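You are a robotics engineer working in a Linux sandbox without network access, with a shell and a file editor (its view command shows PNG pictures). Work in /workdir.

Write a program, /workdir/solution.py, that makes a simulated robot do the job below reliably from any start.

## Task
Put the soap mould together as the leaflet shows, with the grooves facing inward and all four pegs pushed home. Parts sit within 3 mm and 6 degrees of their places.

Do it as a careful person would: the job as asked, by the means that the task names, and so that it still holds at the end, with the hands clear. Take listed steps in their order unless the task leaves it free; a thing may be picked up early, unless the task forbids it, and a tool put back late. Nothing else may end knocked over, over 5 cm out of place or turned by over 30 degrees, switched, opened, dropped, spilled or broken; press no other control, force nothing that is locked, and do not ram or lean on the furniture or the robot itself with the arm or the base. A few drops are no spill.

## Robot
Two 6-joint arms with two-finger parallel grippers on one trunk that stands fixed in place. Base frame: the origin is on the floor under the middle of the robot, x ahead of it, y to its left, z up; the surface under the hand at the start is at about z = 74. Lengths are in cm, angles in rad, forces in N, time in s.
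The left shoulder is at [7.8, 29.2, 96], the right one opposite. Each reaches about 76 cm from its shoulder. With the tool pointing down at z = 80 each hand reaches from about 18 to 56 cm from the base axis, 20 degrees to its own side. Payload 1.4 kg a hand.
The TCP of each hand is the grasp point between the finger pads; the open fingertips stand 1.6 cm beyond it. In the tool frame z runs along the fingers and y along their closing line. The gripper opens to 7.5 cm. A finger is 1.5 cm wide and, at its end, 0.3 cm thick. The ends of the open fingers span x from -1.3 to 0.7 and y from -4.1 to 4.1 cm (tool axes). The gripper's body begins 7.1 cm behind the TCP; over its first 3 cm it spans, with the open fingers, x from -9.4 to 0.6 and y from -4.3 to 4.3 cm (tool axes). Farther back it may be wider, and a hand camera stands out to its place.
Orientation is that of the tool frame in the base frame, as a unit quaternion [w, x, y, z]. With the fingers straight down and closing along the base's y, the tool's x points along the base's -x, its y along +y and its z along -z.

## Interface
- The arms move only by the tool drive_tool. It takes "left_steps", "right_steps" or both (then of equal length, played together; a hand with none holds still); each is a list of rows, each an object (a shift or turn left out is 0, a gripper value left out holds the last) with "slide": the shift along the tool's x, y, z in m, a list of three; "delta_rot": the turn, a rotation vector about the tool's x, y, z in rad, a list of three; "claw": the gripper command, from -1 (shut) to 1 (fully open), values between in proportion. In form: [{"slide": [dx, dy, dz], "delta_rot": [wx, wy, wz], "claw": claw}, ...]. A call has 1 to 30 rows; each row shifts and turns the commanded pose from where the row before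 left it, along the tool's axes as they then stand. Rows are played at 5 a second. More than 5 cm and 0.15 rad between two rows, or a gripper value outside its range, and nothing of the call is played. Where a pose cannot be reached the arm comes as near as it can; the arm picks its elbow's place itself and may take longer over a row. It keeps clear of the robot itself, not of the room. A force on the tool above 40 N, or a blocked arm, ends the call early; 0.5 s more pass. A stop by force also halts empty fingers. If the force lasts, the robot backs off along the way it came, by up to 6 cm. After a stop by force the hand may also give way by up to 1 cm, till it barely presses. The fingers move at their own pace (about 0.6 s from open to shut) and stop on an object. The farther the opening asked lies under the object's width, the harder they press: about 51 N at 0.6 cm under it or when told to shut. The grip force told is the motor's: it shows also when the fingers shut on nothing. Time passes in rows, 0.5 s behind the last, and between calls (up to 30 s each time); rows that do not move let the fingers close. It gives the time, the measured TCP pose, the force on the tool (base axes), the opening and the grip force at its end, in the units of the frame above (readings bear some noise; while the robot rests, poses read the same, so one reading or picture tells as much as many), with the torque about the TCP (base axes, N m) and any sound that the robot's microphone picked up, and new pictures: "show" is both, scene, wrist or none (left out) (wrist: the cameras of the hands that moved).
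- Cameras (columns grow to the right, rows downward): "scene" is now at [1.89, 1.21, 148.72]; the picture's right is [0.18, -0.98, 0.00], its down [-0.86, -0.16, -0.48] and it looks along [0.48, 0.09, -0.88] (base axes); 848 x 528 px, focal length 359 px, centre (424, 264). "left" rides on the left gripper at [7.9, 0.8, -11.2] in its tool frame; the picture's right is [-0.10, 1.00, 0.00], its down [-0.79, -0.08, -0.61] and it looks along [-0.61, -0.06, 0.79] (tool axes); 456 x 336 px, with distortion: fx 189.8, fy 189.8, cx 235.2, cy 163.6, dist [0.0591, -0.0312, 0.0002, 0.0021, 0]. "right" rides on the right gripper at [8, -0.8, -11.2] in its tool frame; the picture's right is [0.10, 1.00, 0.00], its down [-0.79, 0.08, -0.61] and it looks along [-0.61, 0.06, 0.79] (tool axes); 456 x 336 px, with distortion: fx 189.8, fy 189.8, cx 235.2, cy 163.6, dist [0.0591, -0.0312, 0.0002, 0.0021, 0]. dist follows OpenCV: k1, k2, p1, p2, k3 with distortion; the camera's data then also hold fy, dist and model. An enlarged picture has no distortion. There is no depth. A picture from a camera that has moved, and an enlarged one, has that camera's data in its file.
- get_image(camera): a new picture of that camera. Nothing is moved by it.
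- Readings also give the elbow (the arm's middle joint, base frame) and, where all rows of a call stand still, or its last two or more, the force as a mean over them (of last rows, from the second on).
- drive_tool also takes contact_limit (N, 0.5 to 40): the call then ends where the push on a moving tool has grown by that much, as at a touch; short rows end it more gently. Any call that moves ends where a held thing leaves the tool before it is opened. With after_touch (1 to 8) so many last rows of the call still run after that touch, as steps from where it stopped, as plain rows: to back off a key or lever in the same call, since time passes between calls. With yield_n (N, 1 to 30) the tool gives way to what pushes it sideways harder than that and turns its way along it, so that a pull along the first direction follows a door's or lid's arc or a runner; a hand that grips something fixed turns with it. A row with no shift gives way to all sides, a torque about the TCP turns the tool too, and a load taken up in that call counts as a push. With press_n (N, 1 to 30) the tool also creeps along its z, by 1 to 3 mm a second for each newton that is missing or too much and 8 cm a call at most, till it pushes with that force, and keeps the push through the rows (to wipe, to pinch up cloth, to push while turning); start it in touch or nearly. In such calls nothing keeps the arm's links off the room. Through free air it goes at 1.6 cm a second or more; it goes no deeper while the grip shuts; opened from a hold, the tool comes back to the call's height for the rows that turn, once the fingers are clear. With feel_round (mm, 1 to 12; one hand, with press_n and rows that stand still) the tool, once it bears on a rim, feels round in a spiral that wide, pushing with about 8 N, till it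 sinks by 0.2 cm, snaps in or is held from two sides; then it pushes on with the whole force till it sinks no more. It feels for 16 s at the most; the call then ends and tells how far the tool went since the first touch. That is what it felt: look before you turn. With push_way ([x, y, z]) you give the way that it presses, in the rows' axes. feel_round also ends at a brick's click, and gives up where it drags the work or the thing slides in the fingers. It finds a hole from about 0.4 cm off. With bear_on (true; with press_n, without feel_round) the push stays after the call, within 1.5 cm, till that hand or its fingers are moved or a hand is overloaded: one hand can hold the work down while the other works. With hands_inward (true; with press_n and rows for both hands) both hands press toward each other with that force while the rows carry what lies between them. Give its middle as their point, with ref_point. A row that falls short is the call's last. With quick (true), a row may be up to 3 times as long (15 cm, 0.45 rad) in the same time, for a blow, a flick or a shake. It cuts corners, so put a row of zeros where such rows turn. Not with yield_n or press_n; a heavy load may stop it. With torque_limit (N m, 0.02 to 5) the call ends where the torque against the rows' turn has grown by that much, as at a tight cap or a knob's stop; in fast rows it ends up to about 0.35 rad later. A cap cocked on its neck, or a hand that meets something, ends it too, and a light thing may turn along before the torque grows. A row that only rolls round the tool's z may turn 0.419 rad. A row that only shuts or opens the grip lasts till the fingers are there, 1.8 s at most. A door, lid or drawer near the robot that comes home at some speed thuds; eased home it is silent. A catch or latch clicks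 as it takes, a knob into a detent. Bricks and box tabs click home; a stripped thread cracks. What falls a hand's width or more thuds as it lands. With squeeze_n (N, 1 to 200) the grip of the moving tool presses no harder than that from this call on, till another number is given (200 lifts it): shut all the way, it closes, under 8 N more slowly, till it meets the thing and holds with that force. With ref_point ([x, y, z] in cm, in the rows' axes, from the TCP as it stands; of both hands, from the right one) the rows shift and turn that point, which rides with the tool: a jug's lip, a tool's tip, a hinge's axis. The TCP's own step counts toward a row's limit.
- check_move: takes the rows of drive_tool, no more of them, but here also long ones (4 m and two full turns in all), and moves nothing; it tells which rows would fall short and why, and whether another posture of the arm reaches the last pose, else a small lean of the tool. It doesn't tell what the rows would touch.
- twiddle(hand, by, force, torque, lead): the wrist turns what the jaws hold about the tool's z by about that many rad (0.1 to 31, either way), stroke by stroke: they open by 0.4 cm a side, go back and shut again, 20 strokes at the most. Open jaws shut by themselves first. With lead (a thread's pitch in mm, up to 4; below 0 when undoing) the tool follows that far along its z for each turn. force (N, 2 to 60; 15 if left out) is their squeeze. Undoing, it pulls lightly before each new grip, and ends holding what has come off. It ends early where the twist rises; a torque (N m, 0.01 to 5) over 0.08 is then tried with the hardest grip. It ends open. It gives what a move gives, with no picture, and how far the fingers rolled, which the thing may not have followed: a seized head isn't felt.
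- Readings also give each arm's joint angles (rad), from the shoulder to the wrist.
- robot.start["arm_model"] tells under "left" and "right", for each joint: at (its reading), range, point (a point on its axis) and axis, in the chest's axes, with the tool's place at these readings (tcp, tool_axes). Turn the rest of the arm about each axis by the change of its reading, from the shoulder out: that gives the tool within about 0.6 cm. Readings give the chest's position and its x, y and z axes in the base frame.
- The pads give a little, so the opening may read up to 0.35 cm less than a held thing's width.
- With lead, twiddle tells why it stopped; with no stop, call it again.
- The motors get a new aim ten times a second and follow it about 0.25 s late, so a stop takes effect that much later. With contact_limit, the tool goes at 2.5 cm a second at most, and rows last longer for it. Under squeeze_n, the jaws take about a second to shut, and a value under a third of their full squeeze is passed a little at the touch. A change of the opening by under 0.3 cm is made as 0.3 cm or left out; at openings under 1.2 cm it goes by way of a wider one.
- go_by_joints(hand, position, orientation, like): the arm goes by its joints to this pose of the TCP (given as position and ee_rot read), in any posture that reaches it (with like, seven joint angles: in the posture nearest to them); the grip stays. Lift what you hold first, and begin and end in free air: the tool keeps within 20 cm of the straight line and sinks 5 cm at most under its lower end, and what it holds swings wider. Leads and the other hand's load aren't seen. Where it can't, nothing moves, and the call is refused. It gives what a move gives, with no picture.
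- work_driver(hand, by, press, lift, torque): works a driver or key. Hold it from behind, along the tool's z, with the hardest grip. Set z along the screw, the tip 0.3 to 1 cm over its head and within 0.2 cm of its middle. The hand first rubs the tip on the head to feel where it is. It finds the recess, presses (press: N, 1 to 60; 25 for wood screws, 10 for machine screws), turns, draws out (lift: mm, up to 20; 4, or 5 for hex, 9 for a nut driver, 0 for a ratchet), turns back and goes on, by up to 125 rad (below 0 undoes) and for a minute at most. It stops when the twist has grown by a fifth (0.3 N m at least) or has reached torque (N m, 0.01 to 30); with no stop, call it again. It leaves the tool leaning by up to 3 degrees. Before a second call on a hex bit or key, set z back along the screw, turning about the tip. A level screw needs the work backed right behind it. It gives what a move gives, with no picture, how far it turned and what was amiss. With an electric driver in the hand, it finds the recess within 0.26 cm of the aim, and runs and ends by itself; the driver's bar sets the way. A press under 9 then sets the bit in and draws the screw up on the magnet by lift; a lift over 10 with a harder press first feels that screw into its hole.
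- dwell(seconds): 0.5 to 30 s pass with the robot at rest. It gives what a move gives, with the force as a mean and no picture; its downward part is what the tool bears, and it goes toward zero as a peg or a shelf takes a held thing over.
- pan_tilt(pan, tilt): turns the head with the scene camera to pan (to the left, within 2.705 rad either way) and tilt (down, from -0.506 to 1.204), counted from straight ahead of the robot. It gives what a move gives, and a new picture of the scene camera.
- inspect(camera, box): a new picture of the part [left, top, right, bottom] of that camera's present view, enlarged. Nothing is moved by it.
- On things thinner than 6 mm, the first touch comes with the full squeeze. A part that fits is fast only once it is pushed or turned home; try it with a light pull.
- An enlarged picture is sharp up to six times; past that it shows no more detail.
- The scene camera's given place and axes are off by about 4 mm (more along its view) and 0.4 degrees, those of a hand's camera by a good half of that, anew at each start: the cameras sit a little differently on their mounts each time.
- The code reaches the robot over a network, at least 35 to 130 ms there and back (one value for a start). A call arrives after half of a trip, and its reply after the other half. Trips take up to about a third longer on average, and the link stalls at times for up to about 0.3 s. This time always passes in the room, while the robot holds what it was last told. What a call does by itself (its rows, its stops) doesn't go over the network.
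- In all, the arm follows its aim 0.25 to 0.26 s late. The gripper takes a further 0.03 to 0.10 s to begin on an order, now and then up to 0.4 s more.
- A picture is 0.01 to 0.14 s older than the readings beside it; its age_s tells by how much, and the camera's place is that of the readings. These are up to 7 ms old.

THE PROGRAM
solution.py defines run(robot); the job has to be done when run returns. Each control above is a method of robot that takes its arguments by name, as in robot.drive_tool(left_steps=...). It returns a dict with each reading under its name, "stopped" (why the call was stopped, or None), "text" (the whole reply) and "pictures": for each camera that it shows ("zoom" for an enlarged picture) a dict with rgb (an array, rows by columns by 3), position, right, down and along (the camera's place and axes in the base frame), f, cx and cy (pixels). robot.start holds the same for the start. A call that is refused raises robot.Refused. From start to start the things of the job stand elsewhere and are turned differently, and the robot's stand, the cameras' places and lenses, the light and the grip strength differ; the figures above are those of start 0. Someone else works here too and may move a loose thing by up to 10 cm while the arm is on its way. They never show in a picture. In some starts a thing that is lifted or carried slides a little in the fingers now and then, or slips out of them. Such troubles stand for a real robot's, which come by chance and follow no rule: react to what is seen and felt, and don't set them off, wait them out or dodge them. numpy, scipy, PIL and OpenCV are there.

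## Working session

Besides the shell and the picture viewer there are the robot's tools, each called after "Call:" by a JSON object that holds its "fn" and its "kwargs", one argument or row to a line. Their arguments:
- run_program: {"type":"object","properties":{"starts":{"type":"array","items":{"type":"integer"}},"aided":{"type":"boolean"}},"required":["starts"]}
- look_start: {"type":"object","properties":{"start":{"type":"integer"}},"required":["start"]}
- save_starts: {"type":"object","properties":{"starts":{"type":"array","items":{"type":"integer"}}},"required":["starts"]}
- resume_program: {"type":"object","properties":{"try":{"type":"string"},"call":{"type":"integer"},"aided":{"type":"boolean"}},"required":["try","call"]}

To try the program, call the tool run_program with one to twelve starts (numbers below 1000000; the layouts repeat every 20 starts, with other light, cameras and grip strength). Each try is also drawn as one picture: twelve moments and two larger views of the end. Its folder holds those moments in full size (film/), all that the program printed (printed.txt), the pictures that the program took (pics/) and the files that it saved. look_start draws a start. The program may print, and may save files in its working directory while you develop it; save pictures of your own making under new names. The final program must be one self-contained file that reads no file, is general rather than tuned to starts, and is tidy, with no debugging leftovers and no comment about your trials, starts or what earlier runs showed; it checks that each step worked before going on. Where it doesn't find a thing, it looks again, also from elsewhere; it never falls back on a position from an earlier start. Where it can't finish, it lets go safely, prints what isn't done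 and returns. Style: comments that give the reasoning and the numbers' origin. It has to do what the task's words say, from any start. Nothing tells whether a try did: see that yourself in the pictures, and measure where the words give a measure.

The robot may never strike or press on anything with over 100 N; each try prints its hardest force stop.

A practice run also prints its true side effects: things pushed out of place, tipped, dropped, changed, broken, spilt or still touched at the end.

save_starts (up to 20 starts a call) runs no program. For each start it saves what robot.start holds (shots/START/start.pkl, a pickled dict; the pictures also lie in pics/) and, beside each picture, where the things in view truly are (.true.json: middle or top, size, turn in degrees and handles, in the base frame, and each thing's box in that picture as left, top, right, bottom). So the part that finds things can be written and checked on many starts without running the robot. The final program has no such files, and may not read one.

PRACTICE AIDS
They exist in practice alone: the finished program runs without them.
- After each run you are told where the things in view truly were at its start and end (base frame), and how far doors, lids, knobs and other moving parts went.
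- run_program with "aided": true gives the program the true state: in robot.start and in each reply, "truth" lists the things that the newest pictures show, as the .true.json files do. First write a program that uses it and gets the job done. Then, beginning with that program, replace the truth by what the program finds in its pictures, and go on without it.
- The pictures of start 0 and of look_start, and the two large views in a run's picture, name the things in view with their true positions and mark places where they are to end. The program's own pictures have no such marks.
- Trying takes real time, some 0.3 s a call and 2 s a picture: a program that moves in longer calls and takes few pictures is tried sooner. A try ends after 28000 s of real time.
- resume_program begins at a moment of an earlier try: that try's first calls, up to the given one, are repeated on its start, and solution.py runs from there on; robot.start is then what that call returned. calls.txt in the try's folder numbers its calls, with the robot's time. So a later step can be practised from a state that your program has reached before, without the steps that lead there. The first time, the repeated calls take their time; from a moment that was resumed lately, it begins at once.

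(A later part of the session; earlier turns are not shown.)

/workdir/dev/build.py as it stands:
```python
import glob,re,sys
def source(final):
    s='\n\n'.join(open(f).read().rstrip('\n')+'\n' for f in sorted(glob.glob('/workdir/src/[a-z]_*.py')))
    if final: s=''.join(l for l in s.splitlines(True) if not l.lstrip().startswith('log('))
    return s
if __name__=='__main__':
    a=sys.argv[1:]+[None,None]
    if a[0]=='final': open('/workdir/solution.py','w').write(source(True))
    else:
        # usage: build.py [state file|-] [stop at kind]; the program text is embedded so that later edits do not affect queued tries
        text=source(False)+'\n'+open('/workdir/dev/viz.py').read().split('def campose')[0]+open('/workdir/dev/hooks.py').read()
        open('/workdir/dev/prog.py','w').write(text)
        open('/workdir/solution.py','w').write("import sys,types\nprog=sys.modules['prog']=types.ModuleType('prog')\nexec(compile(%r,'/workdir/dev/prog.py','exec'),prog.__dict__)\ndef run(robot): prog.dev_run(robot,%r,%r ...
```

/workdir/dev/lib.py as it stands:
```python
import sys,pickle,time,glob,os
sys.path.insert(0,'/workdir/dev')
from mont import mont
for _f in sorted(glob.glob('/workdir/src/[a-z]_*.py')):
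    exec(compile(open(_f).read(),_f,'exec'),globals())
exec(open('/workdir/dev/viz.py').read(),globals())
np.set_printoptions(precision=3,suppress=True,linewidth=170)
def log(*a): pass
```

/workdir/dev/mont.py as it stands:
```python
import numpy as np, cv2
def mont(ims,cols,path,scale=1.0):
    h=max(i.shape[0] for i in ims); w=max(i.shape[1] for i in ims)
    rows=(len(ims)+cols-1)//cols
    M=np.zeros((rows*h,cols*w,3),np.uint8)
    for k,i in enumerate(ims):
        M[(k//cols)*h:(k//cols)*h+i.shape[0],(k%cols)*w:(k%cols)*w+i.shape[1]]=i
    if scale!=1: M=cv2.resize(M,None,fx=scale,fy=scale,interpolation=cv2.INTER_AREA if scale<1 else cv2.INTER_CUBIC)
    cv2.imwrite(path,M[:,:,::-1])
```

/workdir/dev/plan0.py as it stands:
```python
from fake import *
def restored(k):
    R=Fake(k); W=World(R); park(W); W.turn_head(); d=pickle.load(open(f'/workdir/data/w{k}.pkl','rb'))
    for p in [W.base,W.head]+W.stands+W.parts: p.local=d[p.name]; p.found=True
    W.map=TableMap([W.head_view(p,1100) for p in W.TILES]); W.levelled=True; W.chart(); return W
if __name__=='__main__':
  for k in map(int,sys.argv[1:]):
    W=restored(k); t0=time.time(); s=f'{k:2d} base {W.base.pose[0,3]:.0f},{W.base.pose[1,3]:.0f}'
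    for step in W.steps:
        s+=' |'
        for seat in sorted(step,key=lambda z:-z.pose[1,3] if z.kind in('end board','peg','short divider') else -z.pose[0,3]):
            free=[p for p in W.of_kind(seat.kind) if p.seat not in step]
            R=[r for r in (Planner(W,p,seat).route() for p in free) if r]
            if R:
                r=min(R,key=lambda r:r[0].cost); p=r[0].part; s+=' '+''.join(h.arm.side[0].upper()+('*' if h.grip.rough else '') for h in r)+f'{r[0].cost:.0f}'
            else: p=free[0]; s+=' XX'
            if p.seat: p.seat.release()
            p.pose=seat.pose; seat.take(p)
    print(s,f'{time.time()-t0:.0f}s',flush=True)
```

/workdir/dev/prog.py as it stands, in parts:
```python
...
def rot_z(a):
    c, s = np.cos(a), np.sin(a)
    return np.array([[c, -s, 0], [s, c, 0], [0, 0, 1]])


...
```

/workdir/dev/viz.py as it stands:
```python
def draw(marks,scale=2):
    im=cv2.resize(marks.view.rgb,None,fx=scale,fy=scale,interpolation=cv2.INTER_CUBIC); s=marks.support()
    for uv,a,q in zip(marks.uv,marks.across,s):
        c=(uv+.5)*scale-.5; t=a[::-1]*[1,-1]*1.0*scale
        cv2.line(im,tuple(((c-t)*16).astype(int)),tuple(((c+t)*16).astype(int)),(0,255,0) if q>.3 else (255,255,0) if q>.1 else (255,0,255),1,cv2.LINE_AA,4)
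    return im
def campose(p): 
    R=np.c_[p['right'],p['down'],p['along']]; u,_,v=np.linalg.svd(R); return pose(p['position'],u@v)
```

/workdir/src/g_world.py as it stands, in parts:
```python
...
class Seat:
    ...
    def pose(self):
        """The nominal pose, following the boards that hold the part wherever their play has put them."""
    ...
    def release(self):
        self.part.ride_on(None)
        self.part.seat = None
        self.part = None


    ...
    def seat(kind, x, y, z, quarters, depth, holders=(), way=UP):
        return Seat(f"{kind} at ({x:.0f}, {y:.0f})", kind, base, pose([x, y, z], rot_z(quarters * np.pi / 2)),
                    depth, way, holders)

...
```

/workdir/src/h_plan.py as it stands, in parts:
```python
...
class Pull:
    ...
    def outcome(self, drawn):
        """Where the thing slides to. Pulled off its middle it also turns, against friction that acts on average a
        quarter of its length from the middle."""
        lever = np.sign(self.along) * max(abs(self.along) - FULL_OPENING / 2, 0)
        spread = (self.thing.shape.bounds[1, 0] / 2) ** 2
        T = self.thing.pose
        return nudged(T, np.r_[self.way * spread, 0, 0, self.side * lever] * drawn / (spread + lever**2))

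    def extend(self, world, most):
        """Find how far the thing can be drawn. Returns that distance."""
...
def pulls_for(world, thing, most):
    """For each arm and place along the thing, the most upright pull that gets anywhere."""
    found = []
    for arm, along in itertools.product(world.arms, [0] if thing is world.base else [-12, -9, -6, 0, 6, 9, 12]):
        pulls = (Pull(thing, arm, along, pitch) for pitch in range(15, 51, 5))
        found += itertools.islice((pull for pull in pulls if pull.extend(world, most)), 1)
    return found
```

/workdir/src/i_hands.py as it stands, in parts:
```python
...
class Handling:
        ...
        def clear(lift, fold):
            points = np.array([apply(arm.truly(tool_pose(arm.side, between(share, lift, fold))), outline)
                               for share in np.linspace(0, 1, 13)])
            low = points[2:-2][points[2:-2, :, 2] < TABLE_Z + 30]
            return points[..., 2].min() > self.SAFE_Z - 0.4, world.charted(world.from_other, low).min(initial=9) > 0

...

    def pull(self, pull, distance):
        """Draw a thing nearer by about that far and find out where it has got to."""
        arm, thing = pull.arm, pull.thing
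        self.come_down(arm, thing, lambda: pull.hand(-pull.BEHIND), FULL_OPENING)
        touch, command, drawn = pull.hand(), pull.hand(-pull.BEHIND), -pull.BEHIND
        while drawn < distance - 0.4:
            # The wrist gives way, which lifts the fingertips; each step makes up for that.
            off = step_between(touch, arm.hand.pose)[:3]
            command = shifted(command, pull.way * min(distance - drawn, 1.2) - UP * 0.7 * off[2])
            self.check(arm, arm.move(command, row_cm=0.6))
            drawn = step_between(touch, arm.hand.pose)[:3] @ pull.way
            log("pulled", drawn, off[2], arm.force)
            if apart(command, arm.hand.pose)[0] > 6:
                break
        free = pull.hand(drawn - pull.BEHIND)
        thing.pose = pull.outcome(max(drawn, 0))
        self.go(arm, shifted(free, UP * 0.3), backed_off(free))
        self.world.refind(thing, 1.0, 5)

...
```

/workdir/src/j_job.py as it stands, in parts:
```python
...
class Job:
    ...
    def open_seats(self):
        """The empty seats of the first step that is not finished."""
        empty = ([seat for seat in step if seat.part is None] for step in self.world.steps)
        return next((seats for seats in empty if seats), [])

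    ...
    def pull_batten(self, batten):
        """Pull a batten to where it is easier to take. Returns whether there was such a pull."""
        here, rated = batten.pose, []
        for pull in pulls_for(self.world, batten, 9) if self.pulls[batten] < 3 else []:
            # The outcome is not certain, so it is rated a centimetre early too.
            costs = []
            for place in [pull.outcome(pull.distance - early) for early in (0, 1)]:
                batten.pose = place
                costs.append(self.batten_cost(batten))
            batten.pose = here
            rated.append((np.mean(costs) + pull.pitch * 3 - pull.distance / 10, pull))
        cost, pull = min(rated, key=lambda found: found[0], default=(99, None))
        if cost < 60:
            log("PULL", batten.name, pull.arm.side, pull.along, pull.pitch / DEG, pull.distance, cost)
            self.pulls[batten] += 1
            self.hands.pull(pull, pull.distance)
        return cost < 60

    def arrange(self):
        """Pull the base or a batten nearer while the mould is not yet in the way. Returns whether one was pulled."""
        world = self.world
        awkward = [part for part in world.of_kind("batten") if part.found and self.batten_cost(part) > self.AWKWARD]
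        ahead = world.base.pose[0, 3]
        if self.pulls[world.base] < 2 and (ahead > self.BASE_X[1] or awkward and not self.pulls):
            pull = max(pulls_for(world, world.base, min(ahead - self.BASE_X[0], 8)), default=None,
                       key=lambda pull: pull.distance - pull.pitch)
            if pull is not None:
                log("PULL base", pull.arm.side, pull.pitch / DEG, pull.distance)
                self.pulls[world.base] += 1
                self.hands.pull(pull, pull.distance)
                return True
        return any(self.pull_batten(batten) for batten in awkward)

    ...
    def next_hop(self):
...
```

```bash
cd /workdir && python - <<'EOF'
def sub(path, a, b):
    s=open(path).read(); assert s.count(a)==1, (path, a, s.count(a)); open(path,'w').write(s.replace(a,b))
sub('src/h_plan.py','''    """For each arm and place along the thing, the most upright pull that gets anywhere."""''','''    """For each arm and place along the thing, the most upright pull that is worth while."""''')
sub('src/h_plan.py','if pull.extend(world, most)), 1)','if pull.extend(world, most) >= 2), 1)')
sub('src/j_job.py','''        cost, pull = min(rated, key=lambda found: found[0], default=(99, None))
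        if cost < 60:
            log("PULL", batten.name, pull.arm.side, pull.along, pull.pitch / DEG, pull.distance, cost)
            self.pulls[batten] += 1
            self.hands.pull(pull, pull.distance)
        return cost < 60
''','''        if rated:
            pull = min(rated, key=lambda found: found[0])[1]
            log("PULL", batten.name, pull.arm.side, pull.along, pull.pitch / DEG, pull.distance, min(r[0] for r in rated))
            self.pulls[batten] += 1
            self.hands.pull(pull)
        return bool(rated)
''')
sub('src/j_job.py','self.hands.pull(pull, pull.distance)','self.hands.pull(pull)')
sub('src/i_hands.py','''    def pull(self, pull, distance):
        """Draw a thing nearer by about that far and find out where it has got to."""
        arm, thing = pull.arm, pull.thing''','''    def pull(self, pull):
        """Draw a thing nearer and find out where it has got to."""
        arm, thing, distance = pull.arm, pull.thing, pull.distance''')
EOF
cat > dev/job0.py <<'EOF'
from plan0 import *
import lib
out=[]
lib.log=lambda *a: out.append(' '.join(f'{x:.1f}' if isinstance(x,float) else str(x) for x in a)) if a[0] in('PULL','PULL base') else None
class Ghost:
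    wary=True
    def pull(s,p): p.thing.pose=p.outcome(p.distance)
    def take(s,h):
        if h.part.seat: h.part.seat.release()
    def put(s,h):
        h.part.pose=h.seat.pose@pose(R=rot_z(h.turn)); s.s+=h.arm.side[0].upper()+('*' if h.grip.rough else '')+h.grip.name.split()[-1]
        if h.seat.parent is not None: h.seat.take(h.part)
        s.s+=f':{h.cost:.0f} ' if h.seat is J.busy_with[1] else '>'
for k in map(int,sys.argv[1:]):
    W=restored(k); J=Job(W.robot); J.world=W; J.hands=G=Ghost(); G.s=''; t0=time.time(); out.clear()
    while J.arrange(): pass
    try:
        for i in range(40):
            if not J.open_seats(): break
            n=J.open_seats()[0].kind; J.next_hop()
            if not J.open_seats() or J.open_seats()[0].kind!=n: G.s+='| '
    except Trouble as e: G.s+=str(e)
    print(k,G.s,f'{time.time()-t0:.0f}s',*['\n      '+'; '.join(out)]*bool(out),flush=True)
EOF
cd dev; (python job0.py 0 1 2 3 4 5 6 7 8 9 > /tmp/p0.txt 2>&1 & python job0.py 10 11 12 13 14 15 16 17 18 19 > /tmp/p1.txt 2>&1; wait; cat /tmp/p0.txt /tmp/p1.txt)
```

```text
0 R15>L10:4 R10:4 | L-5:8 L10:4 | R15>L10:4 R40:6 R25:4 R25:4 | L15:4 L15:4 | R20>L10:4 R45:7 R30:5 R20:4 | L30:5 L35:6 |  13s 
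      PULL base left 15.0 3.0; PULL batten 2 left 9 50.0 3.5 101.3; PULL batten 2 left 9 35.0 8.0 6.2
1 R10>L10:4 R10>L10:4 | L-10:10 L15:4 | R45:6 R30:5 R10:4 R15:4 | L10:4 L10:4 | R35:5 R20:4 R10:4 R10:4 | L15:4 L20:4 |  10s
2 R10>L10:4 R*30>R10:4 | L-10:6 L35:6 | R45:6 R30:5 R10:4 R15:4 | L10:4 L10:4 | R40:6 R20:4 R10:4 R10:4 | L35:6 L40:8 |  10s
3 R10>R10:4 L30:5 | L-5:5 L10:4 | R25>L10:4 L50:7 R25:4 R25:4 | L10:4 L10:4 | R20>L10:4 R20>L10:4 R35:6 R20:4 | L10:4 L25:5 |  13s 
      PULL base left 15.0 6.5; PULL batten 2 left 0 30.0 9.0 4.8
4 R10>L10:4 R5:5 | L-5:5 L10:4 | R10>L10:4 L50:8 R10:4 R10:4 | L10:4 L10:4 | L40:8 R40:8 R25:5 R10:4 | L15:4 R45:8 |  8s
5 R10>L10:4 R10:4 | L-10:7 L15:4 | R20>L10:4 R40:6 R25:5 R30:5 | L10:4 L10:4 | R20>L10:4 R40:6 R30:5 R20:4 | L20:4 L40:6 |  7s
6 R10>L10:4 R20:4 | L10>L-15:6 L30:5 | R20>L15:4 R30:5 R20:4 R20:4 | L10:4 L10:4 | R40:6 R30:5 R15:4 R10:4 | L15:4 L35:6 |  11s 
      PULL base left 30.0 6.5; PULL batten 2 left 9 35.0 5.0 7.7
7 R10>L10:4 R10:4 | L0:7 L30:5 | R45:8 R30:5 R15:4 R15:4 | L10:4 L10:4 | R40:6 R25:4 R15:4 R10:4 | L10:4 L45:7 |  8s
8 R10>L10:4 R10:4 | L-5:9 L15:4 | R15>L10:4 R35:5 R20:4 R20:4 | L15:4 L15:4 | R45:7 R30:5 R15:4 R10:4 | L15:4 L25:4 |  12s 
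      PULL base left 20.0 5.0; PULL batten 2 left 6 35.0 9.0 5.5
9 R15>L10:4 R25:5 | L-5:6 L10:4 | R25>L10:4 R40:7 R25:4 R30:5 | L10:4 L10:4 | L25:4 L35:6 R20>L10:4 R20:4 | L15:4 L30:5 |  13s 
      PULL base left 15.0 4.5; PULL batten 2 left 6 25.0 6.5 4.8
10 R10>L10:4 R20:4 | L-5:7 L15:4 | R30>L10:4 R35:5 R35:5 R35:5 | L10:4 L10:4 | R45:9 R35:5 R20:4 R10:4 | L25:4 L30:5 |  14s 
      PULL base left 15.0 2.5; PULL batten 2 left 6 25.0 5.0 5.3
11 L10>L10:4 L*45>L10:4 | L10:4 L10:4 | L45:7 L50:7 R50:7 R25:4 | L10:4 L15:4 | L30:5 L35:5 L40:6 L45:8 | L30:5 L45:8 |  14s 
      PULL base left 20.0 7.0; PULL batten 1 left 12 30.0 3.5 10.3; PULL batten 2 left 9 30.0 6.0 6.3
12 R45:8 R10:4 | L30:5 L10:4 | R35>L10:4 R40:5 R40:6 R40:6 | L10:4 L10:4 | R40:6 R30:5 R20:4 R10:4 | L20:4 L35:6 |  11s 
      PULL base left 25.0 4.0; PULL batten 1 left 6 35.0 4.5 7.7
13 R10>L10:4 R25:5 | L5:4 L10:4 | R15>L10:4 L45:6 R40:6 R20:4 | L10:4 L10:4 | L35:5 L45:7 R10>L35:5 R10>L35:5 | L25:4 L35:7 |  11s 
      PULL base left 15.0 2.0; PULL batten 2 left 9 40.0 5.5 6.1
14 L10>L10:4 R*40>L10:4 | L10:4 L10:4 | L45:7 R15>L10:4 R25:5 R15:4 | L10:4 L10:4 | L20:4 L35:6 R10>L20:4 R10>L20:4 | L10:4 L25:4 |  16s 
      PULL base left 15.0 5.0; PULL batten 1 left 9 25.0 9.0 4.8; PULL batten 2 left 0 30.0 9.0 4.8
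15 L25:4 L10:4 | L5:4 L10:4 | L40:6 L50:7 R40:6 R15:4 | L10:4 L10:4 | L25:4 L30:5 L40:6 L45:8 | L25:5 L30:5 |  8s
16 L10>L10:4 L10:4 | L5:4 L10:4 | L35:5 L35:5 L40:6 R15:4 | L15:4 L20:4 | L10:4 L10:4 L20:4 L35:5 | L35:5 L10:6 |  9s
17 R10>L10:4 R10:4 | L-5:9 L10:4 | R35>L10:4 R40:6 R35:5 R40:5 | L10:4 L10:4 | R45:9 R35:5 R25:4 R15:4 | L30:5 L25:5 |  13s 
      PULL base left 20.0 8.0; PULL batten 1 left 12 30.0 8.0 6.0
18 R10>L10:4 R*45>R10:4 | L45>R30:5 L-5:4 | R45:7 R35:5 R20:4 R25:4 | L10:4 L10:4 | R10>L10:4 R30:5 R15:4 R10:4 | L15:4 R30:5 |  14s 
      PULL base left 25.0 2.0; PULL batten 2 right -6 40.0 9.0 6.3
19 R10>L10:4 L10:4 | L5:4 L25:4 | L40:6 L50:7 R50:7 R15:4 | L10:4 L15:4 | L25:4 L30:5 L40:6 L45:8 | L20:4 L35:6 |  12s 
      PULL base left 15.0 8.0; PULL batten 2 left 6 30.0 8.0 5.1
```

```bash
cd /workdir && python dev/build.py
```

```text
(no output)
```

Call:
{"fn": "run_program", "kwargs": {
  "starts": [0]
}}

```text
start 0: the program ran to its end; ended at 656 s after 752 calls; force stops 0; side effects: sm peg3 is still touched; picture: runs/012_start0/film.png
truly, at the start (base frame, cm): soap mould base middle [40.9, 15.8, 74.9], turned -87.0 degrees; mould end board middle [46.6, -6.4, 77.6], turned -92.0 degrees; mould side board middle [47.9, 38.0, 76.5], turned -1.0 degrees; long divider middle [51.6, 46.5, 77.1], turned -7.0 degrees; top batten middle [67.5, 7.7, 74.6], turned -96.0 degrees; mould end board middle [46.2, -11.4, 77.6], turned -87.0 degrees; mould side board middle [45.5, 41.5, 76.5], turned 0.0 degrees; long divider middle [52.2, 50.7, 77.1], turned -7.0 degrees; top batten middle [47.2, 65.2, 74.6], turned -32.0 degrees; short divider middle [37.8, -21.5, 77.1], turned -73.0 degrees; mould peg middle [61.2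, -20.8, 78.2], turned -116.0 degrees; short divider middle [38.9, -25.0, 77.1], turned -73.0 degrees; mould peg middle [59.5, -24.1, 78.2], turned -116.0 degrees; short divider middle [40.0, -28.6, 77.1], turned -73.0 degrees; mould peg middle [57.9, -27.4, 78.2], turned -116.0 degrees; short divider middle [41.1, -32.1, 77.1], turned -73.0 degrees
truly, at the end (base frame, cm): soap mould base middle [39.0, 15.6, 74.9], turned -87.0 degrees; mould end board middle [38.3, 28.5, 78.8], turned 93.0 degrees; mould side board middle [47.1, 16.0, 78.3], turned -87.0 degrees; long divider middle [51.6, 46.5, 77.1], turned -7.0 degrees; top batten middle [59.9, 7.7, 74.6], turned -69.0 degrees; mould end board middle [39.8, 2.7, 78.8], turned -87.0 degrees; mould side board middle [30.8, 15.1, 78.3], turned 94.0 degrees; long divider middle [52.2, 50.7, 77.1], turned -7.0 degrees; top batten middle [47.2, 65.2, 74.6], turned -32.0 degrees; short divider middle [37.8, -21.5, 77.1], turned -73.0 degrees; mould peg middle [61.2, -20.8, 78.2], turned -116.0 degrees; short divider middle [38.9, -25.0, 77.1], turned -73.0 degrees; mould peg middle [59.6, -24.1, 78.2], turned -116.0 degrees; short divider middle [40.0, -28.6, 77.1], turned -73.0 degrees; mould peg middle [57.9, -27.4, 78.2], turned -116.0 degrees; short divider middle [41.1, -32.1, 77.1], turned -73.0 degrees
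Trouble: the side board 2 does not go into its seat
Trouble: the peg 4 is not where it was
Trouble: the peg 4 is not where it was
Trouble: the peg 4 is not where it was
Trouble: the peg 4 is not where it was
Trouble: the peg 4 is not where it was
Trouble: the peg 4 is not where it was
Trouble: the peg 4 is not where it was
Trouble: the peg 4 is not where it was
Trouble: the peg 4 is not where it was
Trouble: the peg 4 is not where it was
Trouble: the peg 4 is not where it was
Trouble: the peg 4 is not where it was
Not done: peg at (-13, -9), peg at (-13, 9), peg at (13, -9), peg at (13, 9), long divider at (0, -3), long divider at (0, 3), short divider at (-7, 0), short divider at (-2, 0), short divider at (2, 0), short divider at (7, 0), batten at (0, -5), batten at (0, 5)
```

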